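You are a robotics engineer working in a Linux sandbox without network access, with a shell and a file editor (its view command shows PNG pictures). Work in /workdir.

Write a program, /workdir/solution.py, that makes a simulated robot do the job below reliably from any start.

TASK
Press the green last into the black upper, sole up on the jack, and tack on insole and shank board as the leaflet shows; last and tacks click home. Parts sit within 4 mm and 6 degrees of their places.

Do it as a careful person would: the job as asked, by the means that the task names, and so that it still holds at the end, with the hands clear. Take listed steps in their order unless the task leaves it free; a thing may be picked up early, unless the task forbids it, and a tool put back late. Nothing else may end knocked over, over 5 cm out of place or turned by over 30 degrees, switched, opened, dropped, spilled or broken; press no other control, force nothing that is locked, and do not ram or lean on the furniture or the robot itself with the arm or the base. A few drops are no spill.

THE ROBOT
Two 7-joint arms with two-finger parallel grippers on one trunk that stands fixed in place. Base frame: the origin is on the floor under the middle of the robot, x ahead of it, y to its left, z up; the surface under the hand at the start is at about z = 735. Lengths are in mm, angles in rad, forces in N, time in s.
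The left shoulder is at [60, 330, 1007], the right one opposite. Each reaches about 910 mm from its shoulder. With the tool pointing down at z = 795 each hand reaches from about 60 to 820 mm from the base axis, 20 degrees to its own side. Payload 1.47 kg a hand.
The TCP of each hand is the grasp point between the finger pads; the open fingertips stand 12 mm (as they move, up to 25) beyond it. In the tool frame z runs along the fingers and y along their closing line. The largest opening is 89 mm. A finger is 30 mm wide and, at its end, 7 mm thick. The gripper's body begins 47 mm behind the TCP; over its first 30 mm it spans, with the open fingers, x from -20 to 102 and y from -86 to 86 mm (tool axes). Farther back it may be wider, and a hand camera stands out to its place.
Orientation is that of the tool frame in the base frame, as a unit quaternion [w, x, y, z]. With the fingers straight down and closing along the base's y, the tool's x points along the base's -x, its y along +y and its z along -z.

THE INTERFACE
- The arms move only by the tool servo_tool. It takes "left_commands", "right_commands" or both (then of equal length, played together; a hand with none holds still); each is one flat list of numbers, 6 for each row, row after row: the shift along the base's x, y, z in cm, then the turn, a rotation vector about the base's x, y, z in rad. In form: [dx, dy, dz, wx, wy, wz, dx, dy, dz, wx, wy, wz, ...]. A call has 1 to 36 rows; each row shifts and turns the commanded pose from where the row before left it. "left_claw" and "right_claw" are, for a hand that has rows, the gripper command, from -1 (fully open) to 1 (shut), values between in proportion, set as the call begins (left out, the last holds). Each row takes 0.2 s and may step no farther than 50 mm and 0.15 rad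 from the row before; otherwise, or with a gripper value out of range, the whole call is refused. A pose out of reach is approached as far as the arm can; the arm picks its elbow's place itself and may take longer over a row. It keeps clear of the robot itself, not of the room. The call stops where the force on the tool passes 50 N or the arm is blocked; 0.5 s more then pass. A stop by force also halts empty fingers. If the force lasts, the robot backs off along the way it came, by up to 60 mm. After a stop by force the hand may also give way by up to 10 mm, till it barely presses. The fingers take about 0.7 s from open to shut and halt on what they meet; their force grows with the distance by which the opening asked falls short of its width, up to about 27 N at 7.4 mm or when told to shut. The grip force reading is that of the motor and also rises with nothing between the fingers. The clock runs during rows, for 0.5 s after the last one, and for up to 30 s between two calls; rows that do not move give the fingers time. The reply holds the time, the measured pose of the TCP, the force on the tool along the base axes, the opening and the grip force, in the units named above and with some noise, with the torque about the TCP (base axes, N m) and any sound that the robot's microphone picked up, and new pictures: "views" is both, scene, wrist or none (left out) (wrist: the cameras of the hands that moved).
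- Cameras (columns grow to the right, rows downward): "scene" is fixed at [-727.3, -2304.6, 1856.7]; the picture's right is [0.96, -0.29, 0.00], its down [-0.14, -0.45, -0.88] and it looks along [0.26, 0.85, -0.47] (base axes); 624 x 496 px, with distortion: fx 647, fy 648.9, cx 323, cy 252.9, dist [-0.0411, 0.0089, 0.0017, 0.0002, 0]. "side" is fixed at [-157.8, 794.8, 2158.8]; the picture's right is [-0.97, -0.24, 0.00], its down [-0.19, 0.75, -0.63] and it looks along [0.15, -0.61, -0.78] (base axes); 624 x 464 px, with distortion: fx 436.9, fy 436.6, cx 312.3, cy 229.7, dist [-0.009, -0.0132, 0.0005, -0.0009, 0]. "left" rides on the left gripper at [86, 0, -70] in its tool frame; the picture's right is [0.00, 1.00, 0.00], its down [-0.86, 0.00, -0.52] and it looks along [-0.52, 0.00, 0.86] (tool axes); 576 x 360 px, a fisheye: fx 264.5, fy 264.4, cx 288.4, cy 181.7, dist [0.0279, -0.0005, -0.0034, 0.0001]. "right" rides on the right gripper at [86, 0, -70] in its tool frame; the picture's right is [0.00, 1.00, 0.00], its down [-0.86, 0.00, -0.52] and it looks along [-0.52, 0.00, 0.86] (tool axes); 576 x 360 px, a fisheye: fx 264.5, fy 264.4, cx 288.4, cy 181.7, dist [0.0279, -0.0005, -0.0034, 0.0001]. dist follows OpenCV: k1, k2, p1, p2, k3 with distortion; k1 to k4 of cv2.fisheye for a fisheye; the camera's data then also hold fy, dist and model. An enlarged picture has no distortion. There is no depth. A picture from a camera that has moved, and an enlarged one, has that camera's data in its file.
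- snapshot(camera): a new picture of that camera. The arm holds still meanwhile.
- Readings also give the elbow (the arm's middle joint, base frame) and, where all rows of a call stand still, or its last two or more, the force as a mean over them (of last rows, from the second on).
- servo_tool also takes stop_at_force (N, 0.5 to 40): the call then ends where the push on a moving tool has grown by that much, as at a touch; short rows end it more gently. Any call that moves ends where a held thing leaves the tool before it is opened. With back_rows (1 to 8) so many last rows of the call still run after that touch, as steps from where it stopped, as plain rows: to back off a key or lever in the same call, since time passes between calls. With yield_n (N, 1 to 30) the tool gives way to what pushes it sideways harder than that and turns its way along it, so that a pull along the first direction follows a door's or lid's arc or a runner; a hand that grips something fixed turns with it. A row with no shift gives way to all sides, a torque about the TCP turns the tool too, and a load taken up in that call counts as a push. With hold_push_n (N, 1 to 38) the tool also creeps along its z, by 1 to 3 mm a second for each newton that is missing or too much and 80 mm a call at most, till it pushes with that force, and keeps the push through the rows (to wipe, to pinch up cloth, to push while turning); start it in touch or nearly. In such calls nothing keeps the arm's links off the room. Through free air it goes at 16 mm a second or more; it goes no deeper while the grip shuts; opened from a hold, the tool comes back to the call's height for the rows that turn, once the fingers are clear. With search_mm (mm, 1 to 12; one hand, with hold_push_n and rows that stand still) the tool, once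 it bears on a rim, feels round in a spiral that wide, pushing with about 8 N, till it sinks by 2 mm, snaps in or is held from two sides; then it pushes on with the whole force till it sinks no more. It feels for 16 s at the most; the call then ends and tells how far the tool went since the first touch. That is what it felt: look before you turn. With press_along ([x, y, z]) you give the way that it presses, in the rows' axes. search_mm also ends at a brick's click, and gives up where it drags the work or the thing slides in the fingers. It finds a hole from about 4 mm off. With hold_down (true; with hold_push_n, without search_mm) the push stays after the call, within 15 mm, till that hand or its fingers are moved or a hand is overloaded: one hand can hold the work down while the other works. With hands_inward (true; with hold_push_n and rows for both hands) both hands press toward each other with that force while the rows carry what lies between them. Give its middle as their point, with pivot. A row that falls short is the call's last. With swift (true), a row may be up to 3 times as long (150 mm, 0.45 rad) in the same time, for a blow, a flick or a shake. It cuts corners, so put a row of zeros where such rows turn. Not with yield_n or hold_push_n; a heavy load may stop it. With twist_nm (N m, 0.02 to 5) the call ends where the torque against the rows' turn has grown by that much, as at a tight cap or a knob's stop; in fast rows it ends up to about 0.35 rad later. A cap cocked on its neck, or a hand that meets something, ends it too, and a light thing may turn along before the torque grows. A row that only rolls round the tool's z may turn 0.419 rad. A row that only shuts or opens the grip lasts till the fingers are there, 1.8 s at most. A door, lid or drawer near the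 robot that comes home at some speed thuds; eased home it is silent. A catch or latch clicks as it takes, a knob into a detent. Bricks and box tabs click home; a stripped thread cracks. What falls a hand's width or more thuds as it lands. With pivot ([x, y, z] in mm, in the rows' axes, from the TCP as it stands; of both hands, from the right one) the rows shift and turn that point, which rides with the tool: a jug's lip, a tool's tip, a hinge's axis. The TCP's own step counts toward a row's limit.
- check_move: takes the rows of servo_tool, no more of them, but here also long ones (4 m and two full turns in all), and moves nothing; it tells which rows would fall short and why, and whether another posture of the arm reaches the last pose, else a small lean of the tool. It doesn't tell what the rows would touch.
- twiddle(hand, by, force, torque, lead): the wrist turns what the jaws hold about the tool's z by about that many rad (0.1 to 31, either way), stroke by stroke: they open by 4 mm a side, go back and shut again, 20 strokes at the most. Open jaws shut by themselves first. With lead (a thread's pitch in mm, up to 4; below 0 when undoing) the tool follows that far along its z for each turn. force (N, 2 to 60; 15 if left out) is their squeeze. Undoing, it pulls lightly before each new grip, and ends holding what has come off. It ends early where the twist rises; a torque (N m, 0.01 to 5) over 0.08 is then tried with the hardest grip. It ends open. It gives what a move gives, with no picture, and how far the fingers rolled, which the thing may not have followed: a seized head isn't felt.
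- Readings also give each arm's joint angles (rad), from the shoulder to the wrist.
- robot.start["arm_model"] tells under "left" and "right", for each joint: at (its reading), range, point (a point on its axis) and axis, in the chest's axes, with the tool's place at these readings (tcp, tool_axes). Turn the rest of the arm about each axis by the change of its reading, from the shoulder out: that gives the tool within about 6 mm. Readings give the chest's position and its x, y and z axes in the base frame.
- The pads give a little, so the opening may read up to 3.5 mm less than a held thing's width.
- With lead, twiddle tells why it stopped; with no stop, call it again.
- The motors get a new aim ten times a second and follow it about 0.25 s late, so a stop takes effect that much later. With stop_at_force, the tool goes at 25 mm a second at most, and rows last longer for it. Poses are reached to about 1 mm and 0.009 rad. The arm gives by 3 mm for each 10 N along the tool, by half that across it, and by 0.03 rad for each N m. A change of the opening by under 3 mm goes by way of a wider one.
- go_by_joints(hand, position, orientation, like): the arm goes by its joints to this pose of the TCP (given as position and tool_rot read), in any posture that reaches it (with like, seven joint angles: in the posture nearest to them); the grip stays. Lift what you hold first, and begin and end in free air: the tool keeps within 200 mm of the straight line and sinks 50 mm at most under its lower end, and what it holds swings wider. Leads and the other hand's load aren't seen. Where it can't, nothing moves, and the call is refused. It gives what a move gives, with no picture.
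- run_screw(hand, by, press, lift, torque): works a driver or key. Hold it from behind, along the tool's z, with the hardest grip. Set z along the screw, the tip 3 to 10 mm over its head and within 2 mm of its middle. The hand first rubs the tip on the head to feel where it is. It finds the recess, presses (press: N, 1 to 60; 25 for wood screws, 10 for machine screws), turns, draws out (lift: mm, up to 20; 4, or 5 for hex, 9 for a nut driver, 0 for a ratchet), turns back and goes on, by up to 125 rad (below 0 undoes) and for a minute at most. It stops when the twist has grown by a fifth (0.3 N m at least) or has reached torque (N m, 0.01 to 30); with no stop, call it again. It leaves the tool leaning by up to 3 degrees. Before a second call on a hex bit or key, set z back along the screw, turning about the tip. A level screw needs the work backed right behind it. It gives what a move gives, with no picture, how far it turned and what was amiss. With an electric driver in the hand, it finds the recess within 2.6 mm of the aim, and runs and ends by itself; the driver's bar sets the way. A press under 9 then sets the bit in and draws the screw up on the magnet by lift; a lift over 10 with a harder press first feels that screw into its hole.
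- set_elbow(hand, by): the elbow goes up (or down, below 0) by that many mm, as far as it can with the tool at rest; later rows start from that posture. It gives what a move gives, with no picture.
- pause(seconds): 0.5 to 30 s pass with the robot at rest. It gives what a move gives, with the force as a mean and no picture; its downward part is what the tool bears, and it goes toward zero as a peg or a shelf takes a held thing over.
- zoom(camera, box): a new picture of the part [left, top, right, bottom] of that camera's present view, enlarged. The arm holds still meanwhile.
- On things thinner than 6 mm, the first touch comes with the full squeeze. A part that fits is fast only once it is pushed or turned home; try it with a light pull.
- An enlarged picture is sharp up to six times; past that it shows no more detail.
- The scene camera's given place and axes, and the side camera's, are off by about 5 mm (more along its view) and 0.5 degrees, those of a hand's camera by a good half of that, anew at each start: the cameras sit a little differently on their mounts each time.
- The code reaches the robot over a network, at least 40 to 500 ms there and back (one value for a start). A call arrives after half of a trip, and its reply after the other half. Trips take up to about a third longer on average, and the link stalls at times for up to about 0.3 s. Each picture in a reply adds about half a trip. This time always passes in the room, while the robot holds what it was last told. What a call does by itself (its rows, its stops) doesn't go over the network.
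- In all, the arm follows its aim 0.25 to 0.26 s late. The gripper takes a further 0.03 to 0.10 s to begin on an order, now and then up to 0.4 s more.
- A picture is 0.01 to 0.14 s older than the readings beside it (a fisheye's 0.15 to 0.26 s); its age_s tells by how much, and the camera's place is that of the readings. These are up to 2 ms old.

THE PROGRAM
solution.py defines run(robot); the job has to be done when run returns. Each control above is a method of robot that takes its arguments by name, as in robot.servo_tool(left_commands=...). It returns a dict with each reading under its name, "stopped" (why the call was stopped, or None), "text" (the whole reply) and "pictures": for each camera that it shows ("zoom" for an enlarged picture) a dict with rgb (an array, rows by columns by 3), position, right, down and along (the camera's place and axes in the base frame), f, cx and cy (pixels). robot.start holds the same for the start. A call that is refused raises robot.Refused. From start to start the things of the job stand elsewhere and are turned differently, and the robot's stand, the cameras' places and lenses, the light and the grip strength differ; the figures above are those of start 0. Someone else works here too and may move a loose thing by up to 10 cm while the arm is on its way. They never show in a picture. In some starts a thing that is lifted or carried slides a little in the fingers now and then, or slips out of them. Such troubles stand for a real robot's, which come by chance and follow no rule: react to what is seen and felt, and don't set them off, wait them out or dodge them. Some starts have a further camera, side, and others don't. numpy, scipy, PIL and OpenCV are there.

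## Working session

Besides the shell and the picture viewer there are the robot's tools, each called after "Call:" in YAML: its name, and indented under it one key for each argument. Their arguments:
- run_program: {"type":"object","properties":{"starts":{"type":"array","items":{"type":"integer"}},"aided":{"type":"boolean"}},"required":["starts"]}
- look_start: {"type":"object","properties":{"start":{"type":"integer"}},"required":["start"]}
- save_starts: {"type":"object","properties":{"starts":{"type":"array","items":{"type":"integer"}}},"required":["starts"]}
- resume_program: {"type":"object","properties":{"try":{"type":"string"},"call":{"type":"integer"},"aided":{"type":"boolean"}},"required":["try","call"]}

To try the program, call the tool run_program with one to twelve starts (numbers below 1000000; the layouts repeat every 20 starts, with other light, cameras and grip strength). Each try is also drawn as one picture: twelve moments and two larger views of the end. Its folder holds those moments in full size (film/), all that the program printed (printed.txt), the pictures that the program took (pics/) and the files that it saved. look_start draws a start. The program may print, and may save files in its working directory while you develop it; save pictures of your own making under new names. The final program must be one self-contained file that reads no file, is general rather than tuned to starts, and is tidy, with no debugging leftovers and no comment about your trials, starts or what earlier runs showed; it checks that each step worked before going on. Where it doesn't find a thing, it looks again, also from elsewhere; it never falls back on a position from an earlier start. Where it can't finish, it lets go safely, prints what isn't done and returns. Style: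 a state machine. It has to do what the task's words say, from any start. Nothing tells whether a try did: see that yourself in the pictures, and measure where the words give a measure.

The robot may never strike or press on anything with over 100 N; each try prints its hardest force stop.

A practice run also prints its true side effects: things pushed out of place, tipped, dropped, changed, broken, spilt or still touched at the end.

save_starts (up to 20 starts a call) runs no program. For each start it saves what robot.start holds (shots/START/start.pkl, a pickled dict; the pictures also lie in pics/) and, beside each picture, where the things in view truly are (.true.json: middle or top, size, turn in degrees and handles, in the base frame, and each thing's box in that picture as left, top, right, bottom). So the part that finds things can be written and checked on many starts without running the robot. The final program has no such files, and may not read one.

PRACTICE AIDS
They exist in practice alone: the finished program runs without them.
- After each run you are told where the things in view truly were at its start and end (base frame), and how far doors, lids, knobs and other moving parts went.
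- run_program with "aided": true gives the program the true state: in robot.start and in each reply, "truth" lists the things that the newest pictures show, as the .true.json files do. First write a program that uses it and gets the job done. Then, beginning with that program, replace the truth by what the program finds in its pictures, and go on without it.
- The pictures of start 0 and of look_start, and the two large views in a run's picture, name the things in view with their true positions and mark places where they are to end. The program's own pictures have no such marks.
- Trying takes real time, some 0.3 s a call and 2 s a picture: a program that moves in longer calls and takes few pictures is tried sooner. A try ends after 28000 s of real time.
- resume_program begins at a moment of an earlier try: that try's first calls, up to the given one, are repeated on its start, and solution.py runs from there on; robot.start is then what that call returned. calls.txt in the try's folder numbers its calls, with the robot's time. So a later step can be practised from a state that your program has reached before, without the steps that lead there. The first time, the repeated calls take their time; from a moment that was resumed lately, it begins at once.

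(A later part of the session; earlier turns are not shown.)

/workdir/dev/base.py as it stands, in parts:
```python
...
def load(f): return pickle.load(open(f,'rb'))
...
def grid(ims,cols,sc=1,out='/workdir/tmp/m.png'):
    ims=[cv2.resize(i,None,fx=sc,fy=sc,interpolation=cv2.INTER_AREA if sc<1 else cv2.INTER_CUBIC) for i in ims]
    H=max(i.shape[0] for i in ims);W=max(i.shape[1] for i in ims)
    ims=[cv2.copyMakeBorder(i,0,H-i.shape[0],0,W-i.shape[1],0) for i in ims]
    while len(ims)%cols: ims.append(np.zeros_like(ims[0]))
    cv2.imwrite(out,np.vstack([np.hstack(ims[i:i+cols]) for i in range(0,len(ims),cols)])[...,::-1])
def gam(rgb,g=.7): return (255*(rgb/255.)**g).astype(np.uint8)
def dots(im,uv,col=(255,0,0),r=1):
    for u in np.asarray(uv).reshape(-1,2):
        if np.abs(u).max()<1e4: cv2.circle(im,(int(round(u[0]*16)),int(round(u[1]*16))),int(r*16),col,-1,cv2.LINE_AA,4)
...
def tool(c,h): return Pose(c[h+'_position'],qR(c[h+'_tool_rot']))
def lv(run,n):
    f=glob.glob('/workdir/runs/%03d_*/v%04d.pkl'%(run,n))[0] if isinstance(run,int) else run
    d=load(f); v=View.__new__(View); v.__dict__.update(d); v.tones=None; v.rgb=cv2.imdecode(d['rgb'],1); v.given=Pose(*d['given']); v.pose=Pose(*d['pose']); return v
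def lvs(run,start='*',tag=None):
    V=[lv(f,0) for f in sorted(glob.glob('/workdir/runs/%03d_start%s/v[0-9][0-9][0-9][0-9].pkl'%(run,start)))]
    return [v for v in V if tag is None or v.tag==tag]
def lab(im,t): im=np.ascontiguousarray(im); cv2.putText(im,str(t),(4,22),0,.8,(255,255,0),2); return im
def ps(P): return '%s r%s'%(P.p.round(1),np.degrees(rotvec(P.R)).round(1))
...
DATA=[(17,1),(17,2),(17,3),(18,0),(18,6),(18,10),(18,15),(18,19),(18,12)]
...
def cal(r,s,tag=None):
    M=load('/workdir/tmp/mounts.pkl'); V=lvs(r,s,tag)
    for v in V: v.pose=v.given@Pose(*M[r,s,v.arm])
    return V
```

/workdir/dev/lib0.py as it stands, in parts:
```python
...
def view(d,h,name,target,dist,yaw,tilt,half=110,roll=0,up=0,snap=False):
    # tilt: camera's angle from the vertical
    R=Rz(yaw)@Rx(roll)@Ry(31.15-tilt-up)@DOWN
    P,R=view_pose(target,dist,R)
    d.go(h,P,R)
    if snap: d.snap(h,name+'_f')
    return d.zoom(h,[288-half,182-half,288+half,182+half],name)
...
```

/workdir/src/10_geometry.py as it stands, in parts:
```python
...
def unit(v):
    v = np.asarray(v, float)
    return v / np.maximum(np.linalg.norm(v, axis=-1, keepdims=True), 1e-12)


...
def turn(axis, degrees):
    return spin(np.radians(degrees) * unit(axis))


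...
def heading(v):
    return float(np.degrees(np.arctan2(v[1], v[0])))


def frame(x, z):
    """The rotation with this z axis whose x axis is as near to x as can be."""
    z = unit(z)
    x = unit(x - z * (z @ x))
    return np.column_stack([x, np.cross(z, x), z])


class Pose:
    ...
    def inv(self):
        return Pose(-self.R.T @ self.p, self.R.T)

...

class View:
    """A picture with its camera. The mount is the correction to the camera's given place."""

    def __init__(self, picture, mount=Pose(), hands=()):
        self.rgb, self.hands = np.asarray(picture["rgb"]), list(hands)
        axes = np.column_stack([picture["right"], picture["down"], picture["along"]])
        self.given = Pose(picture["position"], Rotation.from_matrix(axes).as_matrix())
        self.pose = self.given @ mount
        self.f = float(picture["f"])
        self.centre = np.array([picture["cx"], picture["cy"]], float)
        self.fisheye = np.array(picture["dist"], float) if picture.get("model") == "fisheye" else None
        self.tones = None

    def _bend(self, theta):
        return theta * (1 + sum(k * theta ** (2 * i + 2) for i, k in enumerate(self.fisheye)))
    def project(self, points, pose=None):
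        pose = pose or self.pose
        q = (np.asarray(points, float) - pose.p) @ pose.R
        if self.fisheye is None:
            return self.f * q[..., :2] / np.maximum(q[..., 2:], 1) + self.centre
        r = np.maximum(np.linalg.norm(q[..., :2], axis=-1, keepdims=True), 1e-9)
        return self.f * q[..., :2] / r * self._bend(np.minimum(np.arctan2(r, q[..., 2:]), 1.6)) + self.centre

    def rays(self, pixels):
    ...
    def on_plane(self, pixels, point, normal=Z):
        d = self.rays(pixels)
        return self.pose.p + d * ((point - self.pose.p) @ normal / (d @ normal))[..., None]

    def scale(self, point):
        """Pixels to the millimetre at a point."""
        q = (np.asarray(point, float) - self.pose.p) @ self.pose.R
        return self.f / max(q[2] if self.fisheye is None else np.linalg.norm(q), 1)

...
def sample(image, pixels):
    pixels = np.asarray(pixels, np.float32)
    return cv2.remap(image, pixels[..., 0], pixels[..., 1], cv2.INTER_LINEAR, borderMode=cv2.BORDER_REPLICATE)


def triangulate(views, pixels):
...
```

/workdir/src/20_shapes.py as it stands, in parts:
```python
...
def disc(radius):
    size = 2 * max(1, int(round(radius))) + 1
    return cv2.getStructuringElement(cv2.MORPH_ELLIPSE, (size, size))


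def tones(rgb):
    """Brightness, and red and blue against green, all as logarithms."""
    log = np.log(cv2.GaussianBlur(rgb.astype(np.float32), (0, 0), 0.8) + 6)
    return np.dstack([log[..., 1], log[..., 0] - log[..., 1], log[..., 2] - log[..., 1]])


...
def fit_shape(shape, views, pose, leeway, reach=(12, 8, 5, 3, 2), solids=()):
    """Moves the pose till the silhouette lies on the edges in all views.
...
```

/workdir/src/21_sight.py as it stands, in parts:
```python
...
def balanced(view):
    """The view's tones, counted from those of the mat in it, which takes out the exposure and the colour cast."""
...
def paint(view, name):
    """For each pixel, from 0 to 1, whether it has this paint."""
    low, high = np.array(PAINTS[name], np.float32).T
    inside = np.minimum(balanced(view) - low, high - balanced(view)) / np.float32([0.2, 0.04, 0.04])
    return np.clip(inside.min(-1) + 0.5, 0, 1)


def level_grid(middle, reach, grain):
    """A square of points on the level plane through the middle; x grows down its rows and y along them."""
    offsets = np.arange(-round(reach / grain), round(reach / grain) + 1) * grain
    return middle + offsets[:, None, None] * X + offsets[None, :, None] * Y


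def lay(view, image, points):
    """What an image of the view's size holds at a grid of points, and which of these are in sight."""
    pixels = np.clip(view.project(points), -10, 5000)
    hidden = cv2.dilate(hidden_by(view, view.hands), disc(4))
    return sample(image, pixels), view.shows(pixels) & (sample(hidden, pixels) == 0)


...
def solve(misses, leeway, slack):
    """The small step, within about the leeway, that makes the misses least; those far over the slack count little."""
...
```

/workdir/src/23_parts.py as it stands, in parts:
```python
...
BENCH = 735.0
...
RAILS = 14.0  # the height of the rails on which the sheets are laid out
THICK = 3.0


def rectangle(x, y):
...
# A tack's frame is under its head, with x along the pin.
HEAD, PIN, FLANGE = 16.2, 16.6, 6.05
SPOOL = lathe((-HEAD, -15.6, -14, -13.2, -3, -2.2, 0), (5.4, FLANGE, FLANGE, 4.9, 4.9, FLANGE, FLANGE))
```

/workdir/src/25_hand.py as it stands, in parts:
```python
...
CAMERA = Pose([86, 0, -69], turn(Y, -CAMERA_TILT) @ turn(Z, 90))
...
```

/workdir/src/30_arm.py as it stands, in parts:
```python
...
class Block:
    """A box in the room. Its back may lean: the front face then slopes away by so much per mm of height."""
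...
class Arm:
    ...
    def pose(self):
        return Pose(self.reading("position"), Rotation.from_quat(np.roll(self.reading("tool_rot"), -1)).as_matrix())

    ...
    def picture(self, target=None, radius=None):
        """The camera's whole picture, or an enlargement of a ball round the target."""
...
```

View /workdir/tmp/m.png

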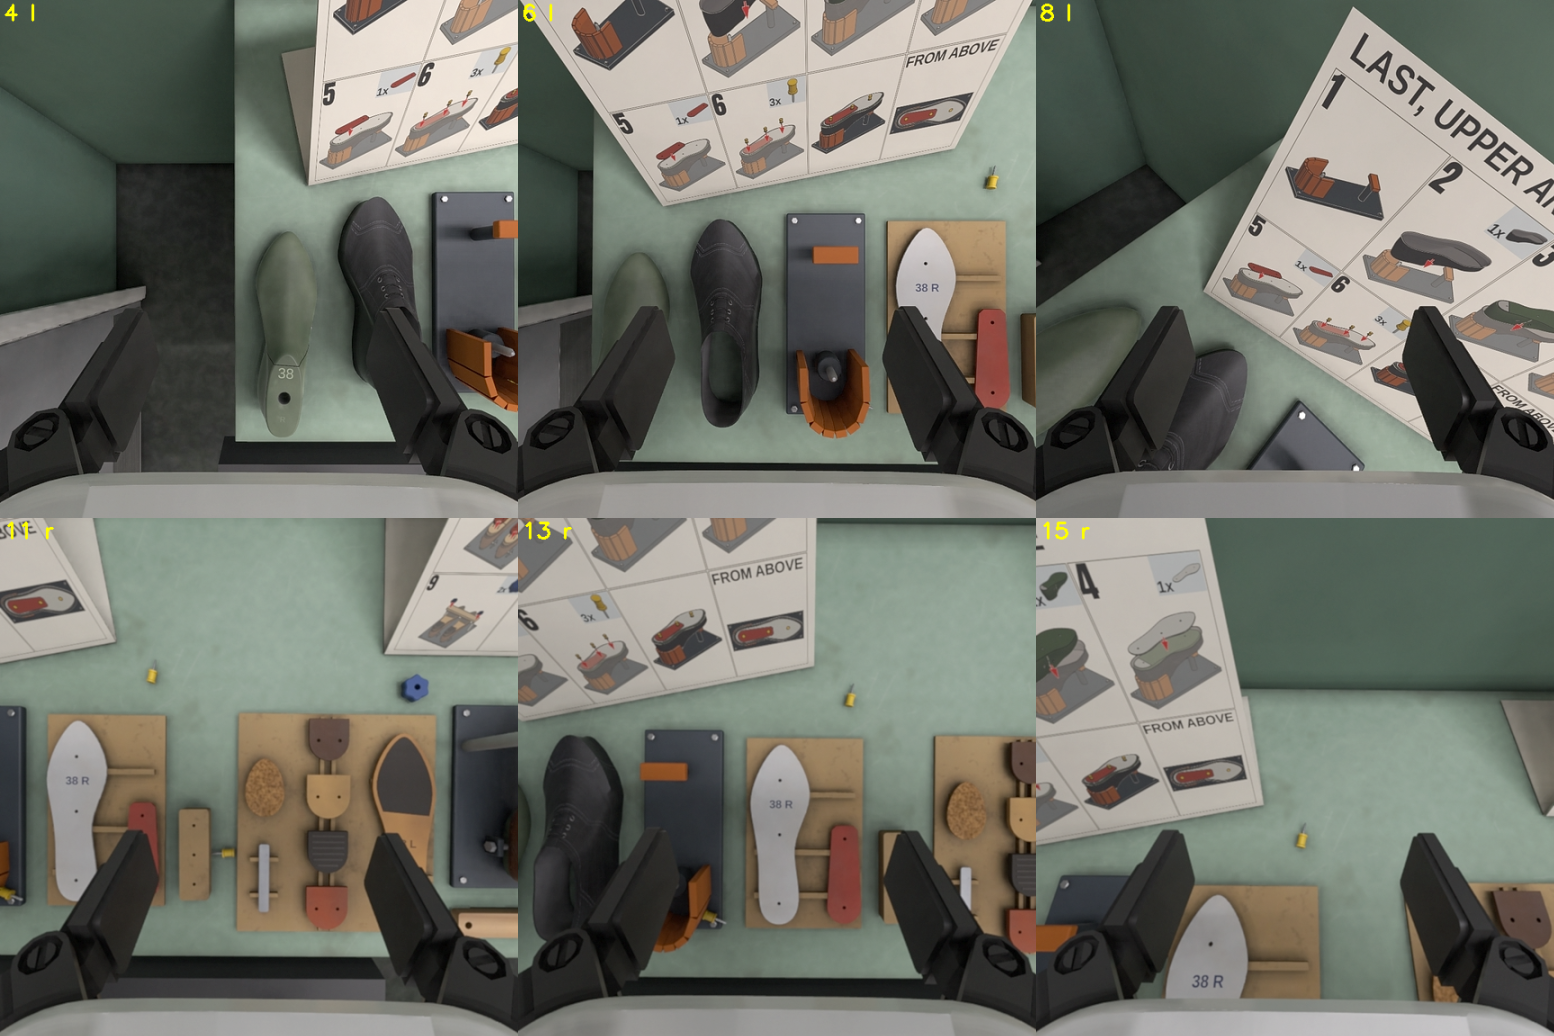

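```bash
cd /workdir && cat > tmp/a.py <<'E'
exec(open('/workdir/dev/base.py').read())
for s in range(0,20,3):
    st=load('shots/%d/start.pkl'%s)
    for h in('left','right'):
        p=st['pictures'][h]; v=View(p); S=tool(st,h).inv@v.given
        print(s,h,ps(CAMERA.inv@S),p['f'],p['cx'],p['cy'],p['rgb'].shape)
print(st.keys()); print(st['pictures']['left'].keys())
ims=[]
for r,s in DATA:
    for v in lvs(r,s,'tack'): ims.append(lab(gam(v.rgb,.8),'%d %d'%(s,v.n)))
print(len(ims)); grid(ims,9,.3)
E
python tmp/a.py
```

```text
0 left [ 0.1 -0.  -1.3] r[-0. -0.  0.] 264.5 288.4 181.7 (360, 576, 3)
0 right [ 0.  -0.6  0.7] r[-0. -0. -0.] 264.5 288.4 181.7 (360, 576, 3)
3 left [-0.1 -0.2 -1.6] r[-0.  -0.1 -0. ] 264.5 288.4 181.7 (360, 576, 3)
3 right [ 0.1 -0.6  0.7] r[ 0.1 -0.  -0.1] 264.5 288.4 181.7 (360, 576, 3)
6 left [ 0.4  0.4 -1.5] r[-0.   0.1 -0.1] 264.5 288.4 181.7 (360, 576, 3)
6 right [-0.3 -0.5  1.4] r[-0.   0.  -0.1] 264.5 288.4 181.7 (360, 576, 3)
9 left [ 0.1 -0.1 -1.4] r[-0.  0.  0.] 264.5 288.4 181.7 (360, 576, 3)
9 right [ 0.2 -0.7  1.1] r[0. 0. 0.] 264.5 288.4 181.7 (360, 576, 3)
12 left [ 0.3  0.5 -1.2] r[ 0.1  0.  -0. ] 264.5 288.4 181.7 (360, 576, 3)
12 right [-0.2 -0.7  0.3] r[ 0.1  0.  -0. ] 264.5 288.4 181.7 (360, 576, 3)
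15 left [-0.3  0.2 -1.4] r[-0.1 -0.1 -0. ] 264.5 288.4 181.7 (360, 576, 3)
15 right [ 0.2 -0.9  0.3] r[-0.  -0.1 -0. ] 264.5 288.4 181.7 (360, 576, 3)
18 left [-0.5  0.8 -1.3] r[ 0.1  0.1 -0.1] 264.5 288.4 181.7 (360, 576, 3)
18 right [ 0.  -0.6  0.2] r[ 0.1  0.1 -0. ] 264.5 288.4 181.7 (360, 576, 3)
dict_keys(['stopped', 'text', 'time_s', 'left_position', 'left_tool_rot', 'left_wrist_force', 'left_torque', 'left_finger_gap', 'left_grasp_force', 'left_joint angles', 'left_elbow', 'right_position', 'right_tool_rot', 'right_wrist_force', 'right_torque', 'right_finger_gap', 'right_grasp_force', 'right_joint angles', 'right_elbow', 'chest position', 'chest axes', 'pictures', 'arm_model'])
dict_keys(['position', 'right', 'down', 'along', 'f', 'cx', 'cy', 'fy', 'dist', 'model', 'age_s', 'rgb'])
54
```

View /workdir/tmp/m.png

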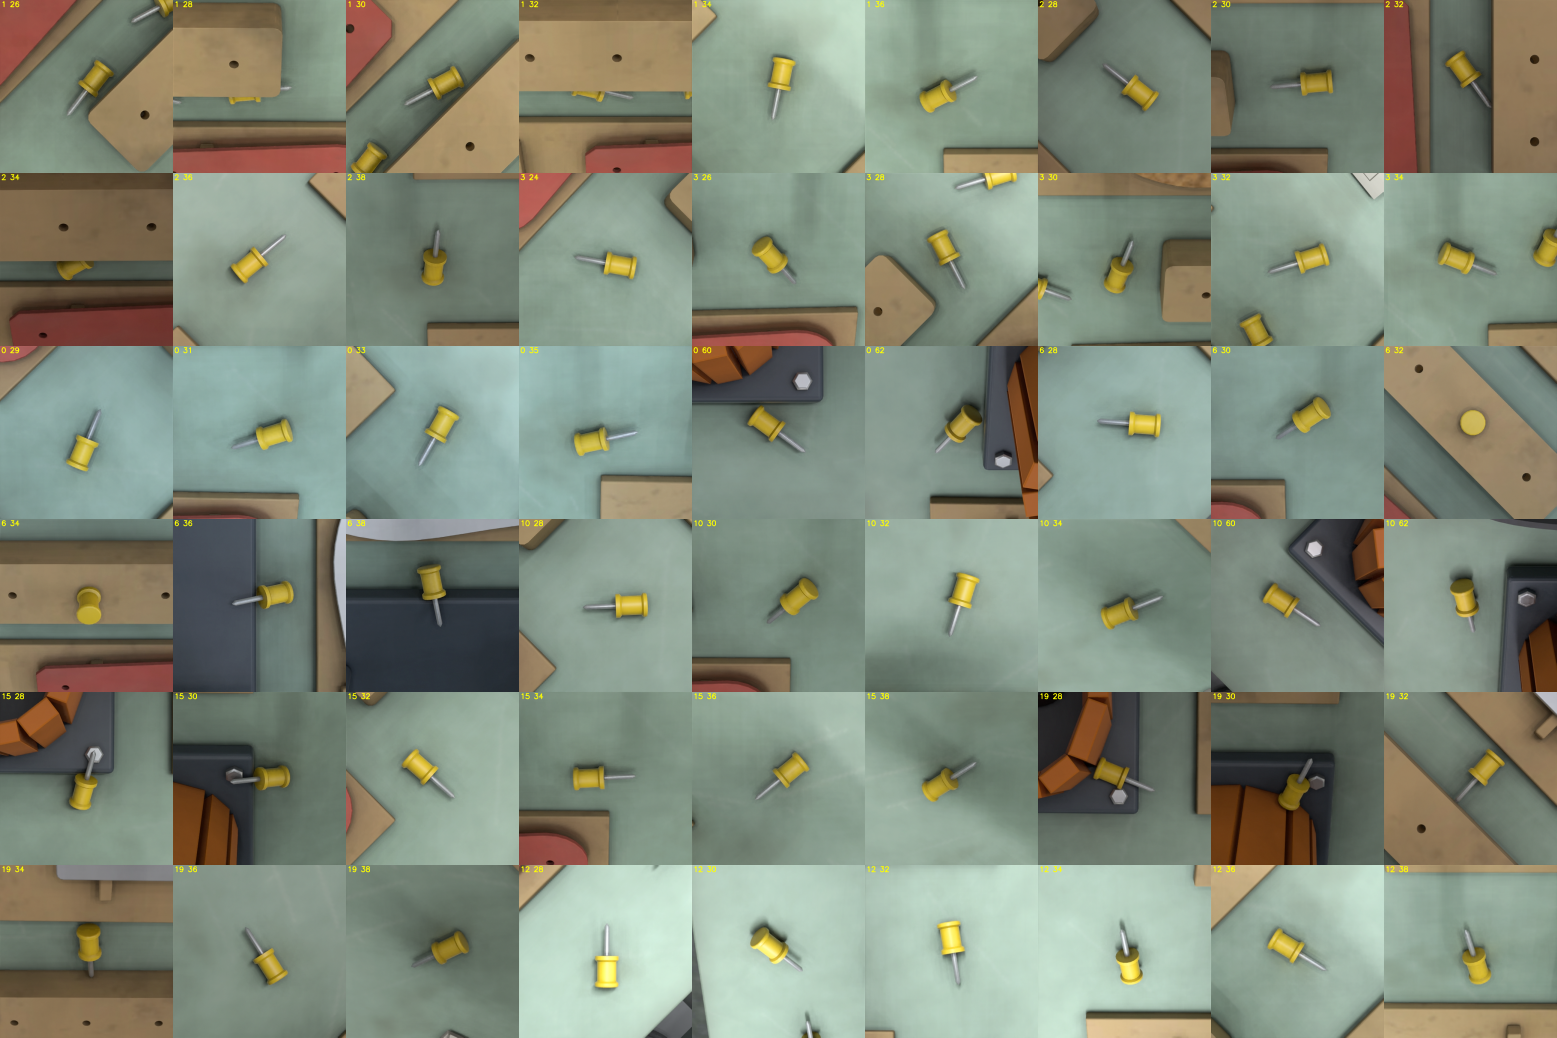

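```bash
cd /workdir && python - <<'E'
import re
s=open('src/10_geometry.py').read()
old=s[s.index('class View:'):s.index('        self.f = float')]
new='''class View:
    """A picture from a hand's camera. The mount is the correction to the place given for the camera."""

    def __init__(self, picture, given, mount, hands=()):
        self.rgb, self.hands = np.asarray(picture["rgb"]), list(hands)
        self.given, self.pose = given, given @ mount
'''
s=s.replace(old,new); open('src/10_geometry.py','w').write(s)
s=open('dev/base.py').read()
s+='''
def T6(t):
    "true tack pose (frame under head, x along pin)"
    e=np.radians(t['tilt']-90); a=np.radians(t['yaw']+90); d=np.array([np.cos(e)*np.cos(a),np.cos(e)*np.sin(a),np.sin(e)])
    return np.array(t['centre'],float),d
'''
open('dev/base.py','w').write(s)
E
cat > src/24_finding.py <<'E'

# ---------------------------------------------------------------- finding the parts in pictures


def find_heads(view):
    """The pixels of the middles of the yellow patches, with their areas (pixels) and their masks' numbers."""
    mask = cv2.morphologyEx(np.uint8(paint(view, "yellow") > 0.5), cv2.MORPH_CLOSE, disc(1))
    _, labels, stats, middles = cv2.connectedComponentsWithStats(mask)
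    return [(middles[i], labels == i) for i in range(1, len(stats)) if stats[i, cv2.CC_STAT_AREA] >= 20]


def find_head(view, near, leeway):
    """The yellow patch nearest to a point, if it is within the leeway: its middle and its mask."""
    heads = [(np.linalg.norm(middle - view.project(near)) / view.scale(near), i, middle, mask)
             for i, (middle, mask) in enumerate(find_heads(view)) if mask.sum() > 40 * view.scale(near) ** 2]
    return min(heads)[2:] if heads and min(heads)[0] < leeway else None


def find_pin(view, tack, leeway, swing):
    """Looks for the pin's two edges within so many mm and degrees of the tack's pin.

    Returns how clear they are, and the pixels on the line between them at PIN_MARKS.
    """
    grain, along = 0.13, np.linspace(*PIN_MARKS, 24)
    marks = tack @ np.outer(along, X)
    across = unit(np.cross(tack.R[:, 0], marks[12] - view.pose.p))
    offsets = np.arange(-leeway - 3, leeway + 3, grain)
    image = np.log(cv2.GaussianBlur(view.rgb.astype(np.float32), (0, 0), 0.25 * view.scale(tack.p)) + 12)
    best = -1.0, None
    for slope in np.tan(np.radians(np.arange(-swing, swing + 0.1, 1.0))):
        points = marks[:, None] + across * (offsets + slope * (along[:, None] - along.mean()))[..., None]
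        strip = ndimage.uniform_filter1d(sample(image, view.project(points)), 5, axis=0)
        edge = np.sqrt(np.minimum(np.linalg.norm(np.gradient(strip, grain, axis=1), axis=-1), 0.8)).mean(0)
        score = np.minimum(edge[10:-30], edge[30:-10]) + (edge[10:-30] + edge[30:-10] - edge[:-40] - edge[40:]) / 2
        if score.max() > best[0]:
            best = float(score.max()), view.project(points[[0, -1], score.argmax() + 20])
    return best


def pin_misses(view, tack, pixels):
    """How far (mm) the tack's pin is from the plane in which the view saw it."""
    normal = unit(np.cross(*view.rays(pixels)))
    return (tack @ np.outer(PIN_MARKS, X) - view.pose.p) @ normal


def tack_pose(middle, direction):
    """The pose of a tack from the middle of its head and the direction of its pin."""
    direction = unit(direction)
    up = Z if abs(direction[2]) < 0.9 else X
    return Pose(middle + HEAD / 2 * direction, frame(direction, up - direction * (up @ direction)))


def fit_tack(views, near, leeway):
    """A tack that lies or stands near a point, from views in which its whole head shows; or None."""
    heads = [find_head(view, near, leeway) for view in views]
    if any(head is None for head in heads):
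        return None
    middle = triangulate(views, [pixel for pixel, _ in heads])

    def overlap(tack):
        masks = [(SPOOL.mask(view, tack) > 0, mask) for view, (_, mask) in zip(views, heads)]
        return min((a & b).sum() / (a | b).sum() for a, b in masks)

    def pins(tack, slack, swing):
        return [find_pin(view, tack, slack, swing) for view in views]

    lying = max((tack_pose(middle, turn(Z, yaw) @ X) for yaw in range(0, 180, 10)), key=overlap)
    standing = tack_pose(middle, -Z)
    if overlap(standing) > overlap(lying):
        return standing if overlap(standing) > 0.75 else None
    tacks = [tack_pose(middle, way * lying.R[:, 0] + rise * Z) for way in (1, -1) for rise in (0, 0.2, 0.45)]
    tack = max(tacks, key=lambda t: sum(clear for clear, _ in pins(t, 2.5, 9)))
    for slack, swing in ((2.5, 9), (1.0, 3)):
        seen, direction = pins(tack, slack, swing), tack.R[:, 0]

        def misses(step):
            moved = tack_pose(middle, direction + step)
            return np.concatenate([pin_misses(view, moved, pixels) for view, (_, pixels) in zip(views, seen)])

        tack = tack_pose(middle, direction + solve(misses, [0.15] * 3, 0.4))
    return tack if overlap(tack) > 0.75 else None
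E
sed -i 's/^HEAD, PIN, FLANGE = 16.2, 16.6, 6.05/HEAD, PIN, FLANGE = 16.2, 16.6, 6.05\nPIN_MARKS = np.array([2.0, 13.0])  # between these the pin is round and in full view/' src/23_parts.py
cat > tmp/a.py <<'E'
exec(open('/workdir/dev/base.py').read())
import time
ims=[]
for r,s in DATA:
    V=cal(r,s,'tack')
    for a,b in zip(V[::2],V[1::2]):
        c=a.pose@[0,0,230]; t=min(a.truth['insole tack'],key=lambda t:np.linalg.norm(t['centre']-c)); p,d=T6(t)
        t0=time.time(); T=fit_tack([a,b],p-8*d+[4,-3,0],15)
        if T is None: print(s,a.n,'none'); continue
        print(s,a.n,(T@[.2,0,0]-p).round(1),'daz %.1f'%((heading(T.R[:,0])-heading(d)+180)%360-180),'el %.1f/%.0f'%(np.degrees(np.arcsin(T.R[2,0])),t['tilt']-90),'z %.1f'%(T@[-8,0,0])[2],np.round([find_pin(v,T,1,2)[0] for v in(a,b)],2),'%.1fs'%(time.time()-t0))
E
python tmp/a.py
```

```text
1 26 none
1 30 none
1 34 [-0.1 -0.7  0.4] daz -0.2 el 0.0/0 z 741.4 [1.15 1.33] 0.8s
2 28 none
2 32 none
2 36 [-0.6 -0.1  0.7] daz 0.8 el 9.6/0 z 740.4 [0.92 1.3 ] 0.8s
3 24 [-0.5 -0.3 -0.4] daz -0.7 el -2.5/0 z 741.0 [0.96 0.63] 0.8s
3 28 [ 0.1 -0.  -0.6] daz 0.8 el -2.2/0 z 740.8 [1.17 1.3 ] 0.8s
3 32 [-0.2 -1.   0.5] daz -0.5 el 1.4/0 z 741.3 [1.09 0.75] 1.3s
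0 29 [-0.1 -0.7 -0.5] daz 3.0 el -8.6/0 z 741.7 [1.01 0.84] 0.8s
0 33 [ 0.4 -0.9  0.7] daz 0.2 el 0.3/0 z 741.7 [1.06 1.05] 0.8s
0 60 [-0.4 -0.4  1.5] daz -0.2 el -0.2/0 z 742.5 [1.23 0.7 ] 0.8s
6 28 [-1.5 -0.2 -2.9] daz 5.6 el -23.4/0 z 741.3 [0.96 0.66] 0.8s
6 32 [-0.  -0.  -1.9] daz 0.0 el -90.0/-90 z 763.3 [0.26 0.24] 0.3s
6 36 [-0.1  0.7 -1.5] daz 0.8 el 6.6/25 z 744.6 [1.47 1.42] 1.0s
10 28 [-1.9 -0.7 -3.9] daz 3.8 el -22.5/0 z 740.3 [0.99 0.69] 0.5s
10 32 [ 0.1  0.8 -1.1] daz 0.1 el 2.1/0 z 739.6 [0.87 1.27] 0.5s
10 60 [-0.1 -0.5 -0.6] daz 1.3 el -2.4/0 z 740.8 [0.92 0.8 ] 0.5s
15 28 [-0.1 -0.2 -0.6] daz -3.8 el 24.3/26 z 743.0 [1.19 1.28] 0.5s
15 32 [ 0.  -0.1 -1.1] daz -1.2 el -0.8/0 z 740.0 [1.09 0.94] 0.5s
15 36 [-0.  -1.1  0.2] daz 0.2 el 2.0/0 z 740.9 [0.85 1.41] 0.5s
19 28 [ 0.3  0.2 -0.1] daz -1.7 el -4.2/0 z 753.4 [1.3 1.4] 0.6s
19 32 [-0.5 -1.4  3. ] daz -0.5 el 13.7/0 z 742.1 [1.24 1.23] 0.6s
19 36 [-1.1  0.1 -1.5] daz 0.9 el -15.7/0 z 741.7 [0.96 0.64] 0.7s
12 28 [-0.4  1.1 -1.7] daz 1.3 el -4.9/0 z 740.0 [0.95 0.96] 0.7s
12 32 [ 0.3 -0.2 -0.6] daz -0.1 el -0.0/0 z 740.4 [1.   1.24] 0.5s
12 36 [-0.5  0.3 -0.9] daz 1.6 el -4.5/0 z 740.7 [1.17 1.19] 0.5s
```

```bash
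cd /workdir && cat > tmp/a.py <<'E'
exec(open('/workdir/dev/base.py').read())
ims=[]
for (r,s),n in(((18,6),30),((18,10),30),((18,19),38),((17,2),30),((17,2),38),((18,6),38)):
    v=[v for v in cal(r,s,'tack') if v.n==n][0]
    c=v.pose@[0,0,250]; t=min(v.truth['insole tack'],key=lambda t:np.linalg.norm(t['centre']-c)); p,d=T6(t)
    T=tack_pose(p-8.3*d,d); im=gam(v.rgb,.8); im[...,2][paint(v,'yellow')>.5]=160
    sc,px=find_pin(v,T,2.5,9); dots(im,px); u=v.project(p).astype(int); ims.append(lab(im[u[1]-110:u[1]+110,u[0]-110:u[0]+110],'%.2f'%sc))
for n in(54,56,59,62,65,67):
    v=lv(14,n); ims.append(cv2.resize(gam(v.rgb,.8),(220,220),interpolation=cv2.INTER_AREA))
grid(ims,6,1.2)
E
python tmp/a.py
```

```text
(no output)
```

View /workdir/tmp/m.png

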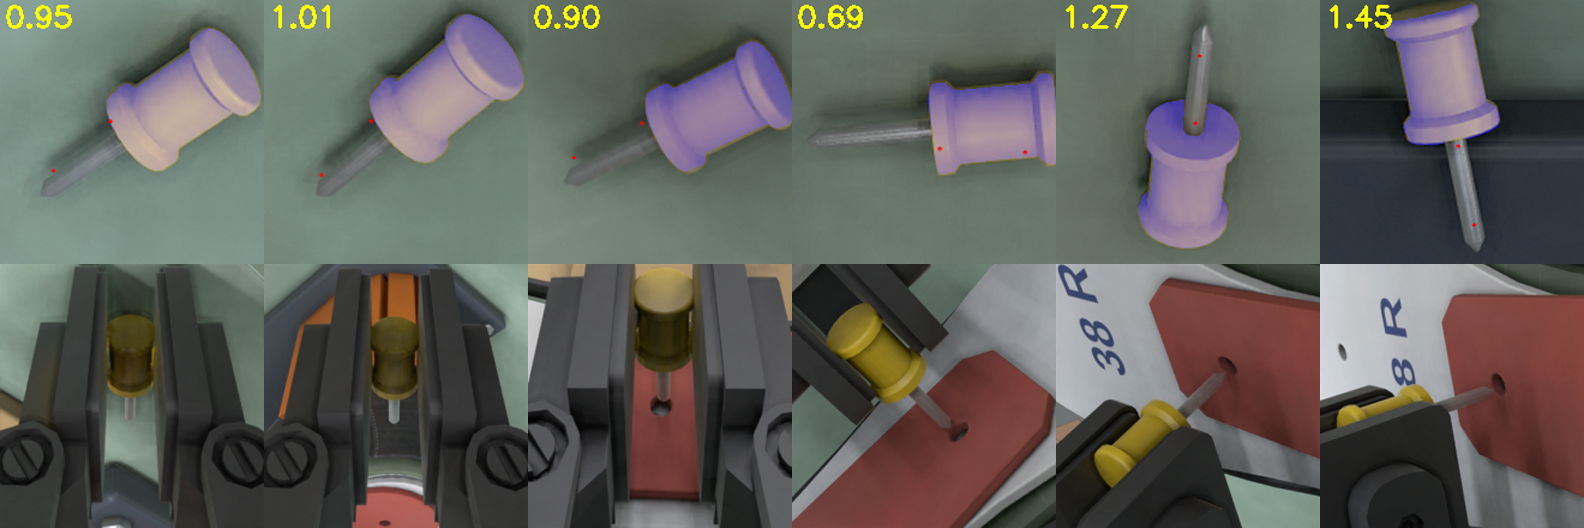

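```bash
cd /workdir && python - <<'E'
s=open('src/24_finding.py').read()
s=s.replace('''    image = np.log(cv2.GaussianBlur(view.rgb.astype(np.float32), (0, 0), 0.25 * view.scale(tack.p)) + 12)
''','''    image = cv2.GaussianBlur(tones(view.rgb), (0, 0), 0.2 * view.scale(tack.p)) * np.float32([0.6, 3, 2])
''')
old=s[s.index("    def pins(tack"):]
new='''    lying = max((tack_pose(middle, turn(Z, yaw) @ X + rise * Z) for yaw in range(0, 180, 12) for rise in (-0.35, 0, 0.35)),
                key=overlap)
    standing = tack_pose(middle, -Z)
    if overlap(standing) > overlap(lying):
        return standing if overlap(standing) > 0.75 else None
    lying = fit_shape(SPOOL, views, lying, [1, 1, 1, 20, 20, 20], reach=(1.5, 1, 0.6))[0]
    tacks = [tack_pose(lying @ SPOOL.middle, way * lying.R[:, 0]) for way in (1, -1)]
    tack = max(tacks, key=lambda t: sum(find_pin(view, t, 1.0, 4)[0] for view in views))
    return tack if overlap(tack) > 0.8 else None
'''
s=s.replace(old,new); open('src/24_finding.py','w').write(s)
E
cat > tmp/a.py <<'E'
exec(open('/workdir/dev/base.py').read())
import time
ims=[]
for r,s in DATA:
    V=cal(r,s,'tack')
    for a,b in zip(V[::2],V[1::2]):
        c=a.pose@[0,0,230]; t=min(a.truth['insole tack'],key=lambda t:np.linalg.norm(t['centre']-c)); p,d=T6(t)
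        t0=time.time(); T=fit_tack([a,b],p-8*d+[4,-3,0],15)
        if T is None: print(s,a.n,'none'); continue
        B=tack_pose(T@SPOOL.middle,-T.R[:,0])
        print(s,a.n,(T@[.2,0,0]-p).round(1),'daz %.1f'%((heading(T.R[:,0])-heading(d)+180)%360-180),'el %.1f/%.0f'%(np.degrees(np.arcsin(T.R[2,0])),t['tilt']-90),'z %.1f'%(T@[-8,0,0])[2],np.round([find_pin(v,K,1,4)[0] for K in(T,B) for v in(a,b)],2),'%.1fs'%(time.time()-t0))
E
python tmp/a.py
```

```text
1 26 none
1 30 none
1 34 [-0.4 -0.9  0.1] daz 0.2 el -0.2/0 z 741.2 [1.07 1.09 0.13 0.16] 0.7s
2 28 none
2 32 none
2 36 [-0.9 -0.2 -1.9] daz -1.1 el -3.6/0 z 739.6 [0.98 1.16 0.15 0.2 ] 0.6s
3 24 [-0.3 -0.2 -0.2] daz -1.2 el 0.1/0 z 740.8 [1.15 0.97 0.13 0.17] 0.6s
3 28 [-0.1 -0.1 -1.1] daz 0.1 el -2.0/0 z 740.2 [1.1  1.18 0.16 0.25] 0.6s
3 32 [-0.3 -1.1  0.2] daz 0.3 el -0.8/0 z 741.3 [1.01 1.07 0.13 0.17] 0.6s
0 29 [ 0.1 -1.   0.5] daz -0.6 el 0.8/0 z 741.4 [1.16 1.1  0.13 0.16] 0.6s
0 33 [ 0.1 -0.8  0.5] daz -1.3 el -0.6/0 z 741.5 [1.09 1.1  0.14 0.15] 0.6s
0 60 [-0.5 -0.7  1.4] daz -0.6 el 0.1/0 z 742.4 [1.15 1.02 0.37 0.4 ] 0.6s
6 28 [-0.1 -0.6  0.4] daz -3.1 el 1.5/0 z 741.1 [1.14 1.   0.15 0.19] 0.6s
6 32 [-0.  -0.  -1.9] daz 0.0 el -90.0/-90 z 763.3 [0.36 0.29 0.32 0.19] 0.3s
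6 36 [0.3 0.  0. ] daz 1.0 el 27.8/25 z 743.2 [1.4  1.49 0.17 0.21] 0.6s
10 28 [-1.1 -0.5 -0.9] daz -0.9 el -0.7/0 z 740.2 [1.1  0.95 0.14 0.21] 0.6s
10 32 [ 0.1  0.6 -1.2] daz 0.9 el -0.0/0 z 739.8 [1.09 1.2  0.15 0.15] 0.6s
10 60 [ 0.1 -0.8 -0.1] daz -0.8 el -0.3/0 z 741.0 [1.17 0.97 0.13 0.18] 0.6s
15 28 [ 0.6  0.  -1.2] daz -1.8 el 19.8/26 z 743.0 [1.09 1.35 0.23 0.22] 0.6s
15 32 [-0.   0.  -1.6] daz -2.3 el -2.1/0 z 739.7 [1.15 1.15 0.14 0.18] 0.6s
15 36 [-0.1 -0.5 -0.2] daz -2.5 el 1.0/0 z 740.7 [0.99 1.16 0.16 0.27] 0.8s
19 28 [ 0.4  0.1 -0.5] daz 0.3 el -2.7/0 z 752.9 [1.21 1.32 1.2  0.3 ] 0.6s
19 32 [-0.6 -1.1  0.9] daz -0.0 el -0.1/0 z 741.9 [1.07 0.98 0.24 0.26] 0.6s
19 36 [-0.8 -0.   0.5] daz -0.3 el -1.2/0 z 741.7 [1.05 0.94 0.15 0.2 ] 0.7s
12 28 none
12 32 [ 0.6 -0.  -0.8] daz -1.5 el -0.2/0 z 740.3 [1.13 1.26 0.16 0.19] 0.7s
12 36 [-0.4  0.2 -1.5] daz 1.7 el -3.7/0 z 740.0 [1.   1.11 0.14 0.21] 0.7s
```

```bash
cd /workdir && cat > tmp/a.py <<'E'
exec(open('/workdir/dev/base.py').read())
ims=[]
for (r,s),n in(((18,12),28),((18,12),30),((18,12),32),((18,0),33),((18,6),32),((18,6),34)):
    v=[v for v in cal(r,s,'tack') if v.n==n][0]
    im=v.rgb.copy(); m=paint(v,'yellow')>.5; im2=im.copy(); im2[m]=(255,0,255); u=np.array(ndimage.center_of_mass(m[150:400,150:400]))[::-1].astype(int)+150
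    print(im[20,280],balanced(v)[20,280],balanced(v)[u[1],u[0]],im[u[1],u[0]],(paint(v,'mat')>.5).mean())
    ims+=[i[u[1]-110:u[1]+110,u[0]-110:u[0]+110] for i in(im,im2)]
grid(ims[::2]+ims[1::2],6,1.1)
E
python tmp/a.py
```

```text
[179 209 189] [-0.06  0.   -0.  ] [ 0.13  0.15 -0.44] [255 255 149] 0.8963788821373457
[171 202 184] [-0.02 -0.    0.01] [ 0.05  0.28 -1.1 ] [247 216  61] 0.9273998119212963
[164 193 174] [-0.07  0.   -0.  ] [ 0.19  0.16 -0.5 ] [255 253 138] 0.9625470196759259
[133 165 158] [-0.01  0.   -0.  ] [ 0.16  0.3  -0.6 ] [214 196 101] 0.8780683352623457
[ 98 117 108] [ 0.02  0.   -0.01] [ 0.39  0.3  -0.73] [195 171  74] 0.39926938657407407
[82 98 91] [-0.02  0.01  0.  ] [ 0.14  0.37 -1.54] [142 115  17] 0.2074562355324074
```

View /workdir/tmp/m.png

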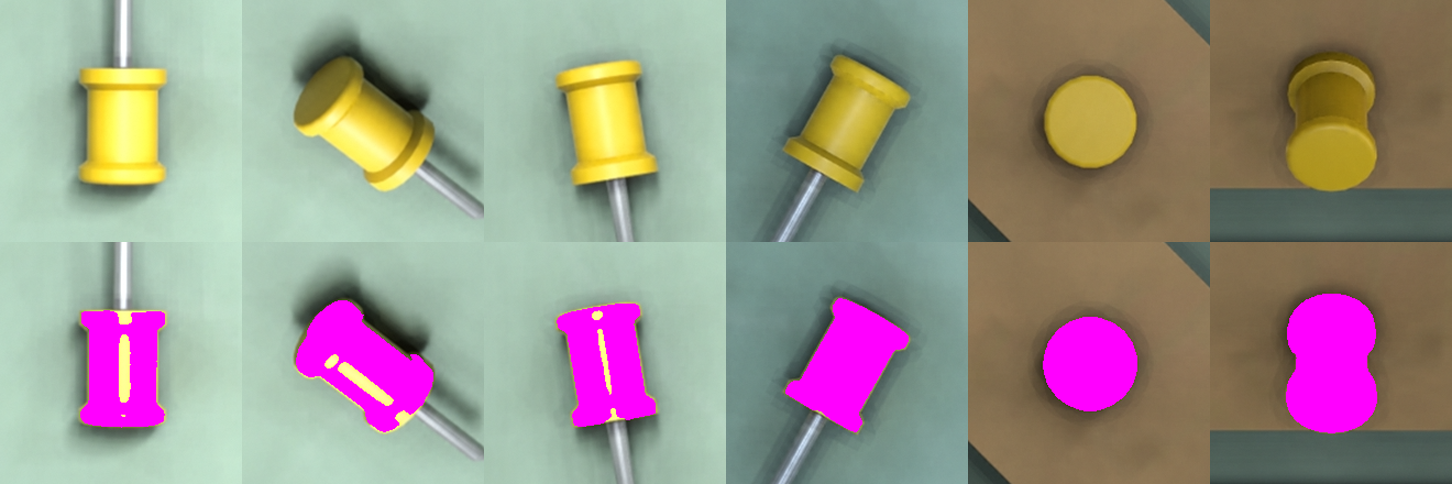

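```bash
cd /workdir && python - <<'E'
s=open('src/24_finding.py').read()
old=s[s.index("def find_heads"):s.index("def find_pin")]
new='''def find_heads(view, level):
    """The yellow patches that are about as large as a tack's head at this level: their middles (pixels) and masks."""
    scale = view.scale(view.on_plane(view.centre, level * Z))
    mask = cv2.morphologyEx(np.uint8(paint(view, "yellow") > 0.5), cv2.MORPH_CLOSE, disc(max(1.5, 1.5 * scale)))
    _, labels, stats, middles = cv2.connectedComponentsWithStats(mask)
    return [(middles[i], labels == i) for i in range(1, len(stats)) if 35 < stats[i, cv2.CC_STAT_AREA] / scale**2 < 700]


def find_head(view, near, leeway):
    """The head nearest to a point, if there is one within the leeway."""
    def away(head):
        return np.linalg.norm(head[0] - view.project(near)) / view.scale(near)

    return min((head for head in find_heads(view, near[2]) if away(head) < leeway), key=away, default=None)


'''
s=s.replace(old,new)
old=s[s.index("    tack = max(tacks, key"):]
new='''    tack = max(tacks, key=lambda t: sum(find_pin(view, t, 1.0, 4)[0] for view in views))
    middle, direction, seen = tack @ SPOOL.middle, tack.R[:, 0], [find_pin(view, tack, 1.0, 4)[1] for view in views]
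    step = solve(lambda s: np.concatenate([pin_misses(view, tack_pose(middle, direction + s), pixels)
                                           for view, pixels in zip(views, seen)]), [0.04] * 3, 0.4)
    tack = tack_pose(middle, direction + step)
    return tack if overlap(tack) > 0.8 else None


class Plan:
    """What the views show of the bench, laid out on its plane."""

    def __init__(self, views, middle, reach, grain):
        self.points, self.grain = level_grid(middle, reach, grain), grain
        self.mat, self.white = (self.painted(views, name) for name in ("mat", "white"))

    def painted(self, views, name):
        laid = [lay(view, paint(view, name), self.points) for view in views]
        return np.any([(share > 0.5) & seen for share, seen in laid], axis=0)

    def leaflets(self):
        """A block for each of the big white boards that lean back from the bench."""
        paper = cv2.morphologyEx(np.uint8(self.white & ~self.mat), cv2.MORPH_CLOSE, disc(6 / self.grain))
        labels = ndimage.label(paper)[0]
        cores = cv2.erode(np.uint8(ndimage.binary_fill_holes(paper)), disc(50 / self.grain), borderValue=0)
        blocks = []
        for label in set(labels[cores > 0]) - {0}:
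            points = self.points[labels == label]

            def front(yaw):
                turned = points @ turn(Z, yaw)
                return turned[turned[:, 0] < np.percentile(turned[:, 0], 0.1) + 12]

            yaw = max(range(-20, 21), key=lambda y: len(front(y)))
            edge = front(yaw)
            blocks.append(Block(Pose(BENCH * Z, turn(Z, yaw)), edge[:, 0].min() + np.array([-4, 200]),
                                (edge[:, 1].min() - 10, edge[:, 1].max() + 10), (0, 270), LEAN))
        return blocks
'''
s=s.replace(old,new); open('src/24_finding.py','w').write(s)
s=open('src/23_parts.py').read()
s=s.replace("THICK = 3.0\n","THICK = 3.0\nLEAN = 0.7  # of the leaflets, mm back for each mm up\n")
open('src/23_parts.py','w').write(s)
E
cat > tmp/a.py <<'E'
exec(open('/workdir/dev/base.py').read())
import time
ims=[]
for r,s in DATA:
    V=lvs(r,s,'survey'); t0=time.time()
    P=Plan(V,np.array([560,0,735.]),620,4.); B=P.leaflets()
    im=np.zeros(P.mat.shape+(3,),np.uint8); im[P.mat]=(0,130,0); im[P.white&~P.mat]=255
    for b in B:
        q=b.inv@P.points.reshape(-1,3); m=((q>=b.low-[0,0,1])&(q<=b.high)).all(1).reshape(P.mat.shape); im[m&~(cv2.erode(np.uint8(m),disc(1))>0)]=(255,0,0)
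        c=b.inv.inv@((b.low+b.high)/2); print(s,'leaf',c[:2].round(),round(heading(b.inv.inv.R[:,0])),round(b.high[1]-b.low[1]),end=' | ')
    print([(t['centre'][:2],t['yaw']+90) for n in V[-1].truth if 'leaflet' in n for t in V[-1].truth[n]],'%.1f'%(time.time()-t0))
    H=[]
    for v in V:
        for u,m in find_heads(v,741):
            p=v.on_plane(u,745*Z); H.append(p); cv2.circle(im,tuple(int(x) for x in((p-P.points[0,0])/4)[1::-1]),2,(255,0,255),-1)
    ims.append(lab(im[::-1,::-1][50:-50].copy(),s))
grid(ims,3,1.6)
E
python tmp/a.py
```

```text
1 leaf [867. 100.] 1 440 | 1 leaf [ 497. -112.] -1 184 | [([861.0, 100.0], 1.0)] 1.3
2 leaf [706.  89.] 1 436 | 2 leaf [ 728. -514.] 1 228 | [([699.0, 88.0], 0.0)] 1.2
3 leaf [ 482. -161.] 11 154 | 3 leaf [826. -93.] -6 439 | [([827.0, -95.0], -6.0)] 1.4
0 leaf [591. -40.] -16 85 | 0 leaf [938.  24.] 1 440 | [] 1.5
6 leaf [186.  58.] 0 1144 | 6 leaf [730.  27.] -2 440 | 6 leaf [ 733. -538.] 1 180 | 6 leaf [376. -39.] -11 73 | [([720.0, 25.0], -2.0)] 1.2
10 leaf [766. 178.] -5 442 | 10 leaf [ 779. -540.] 1 176 | [([762.0, 174.0], -5.0)] 1.3
15 leaf [778.  72.] 1 440 | [([775.0, 69.0], 1.0)] 1.3
19 leaf [367. -49.] -20 72 | 19 leaf [695. 152.] 12 441 | 19 leaf [ 725. -538.] 1 180 | [([690.0, 148.0], 11.0)] 1.4
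12 leaf [720.  88.] 1 440 | 12 leaf [384. -80.] 16 69 | [([717.0, 86.0], 1.0)] 1.3
```

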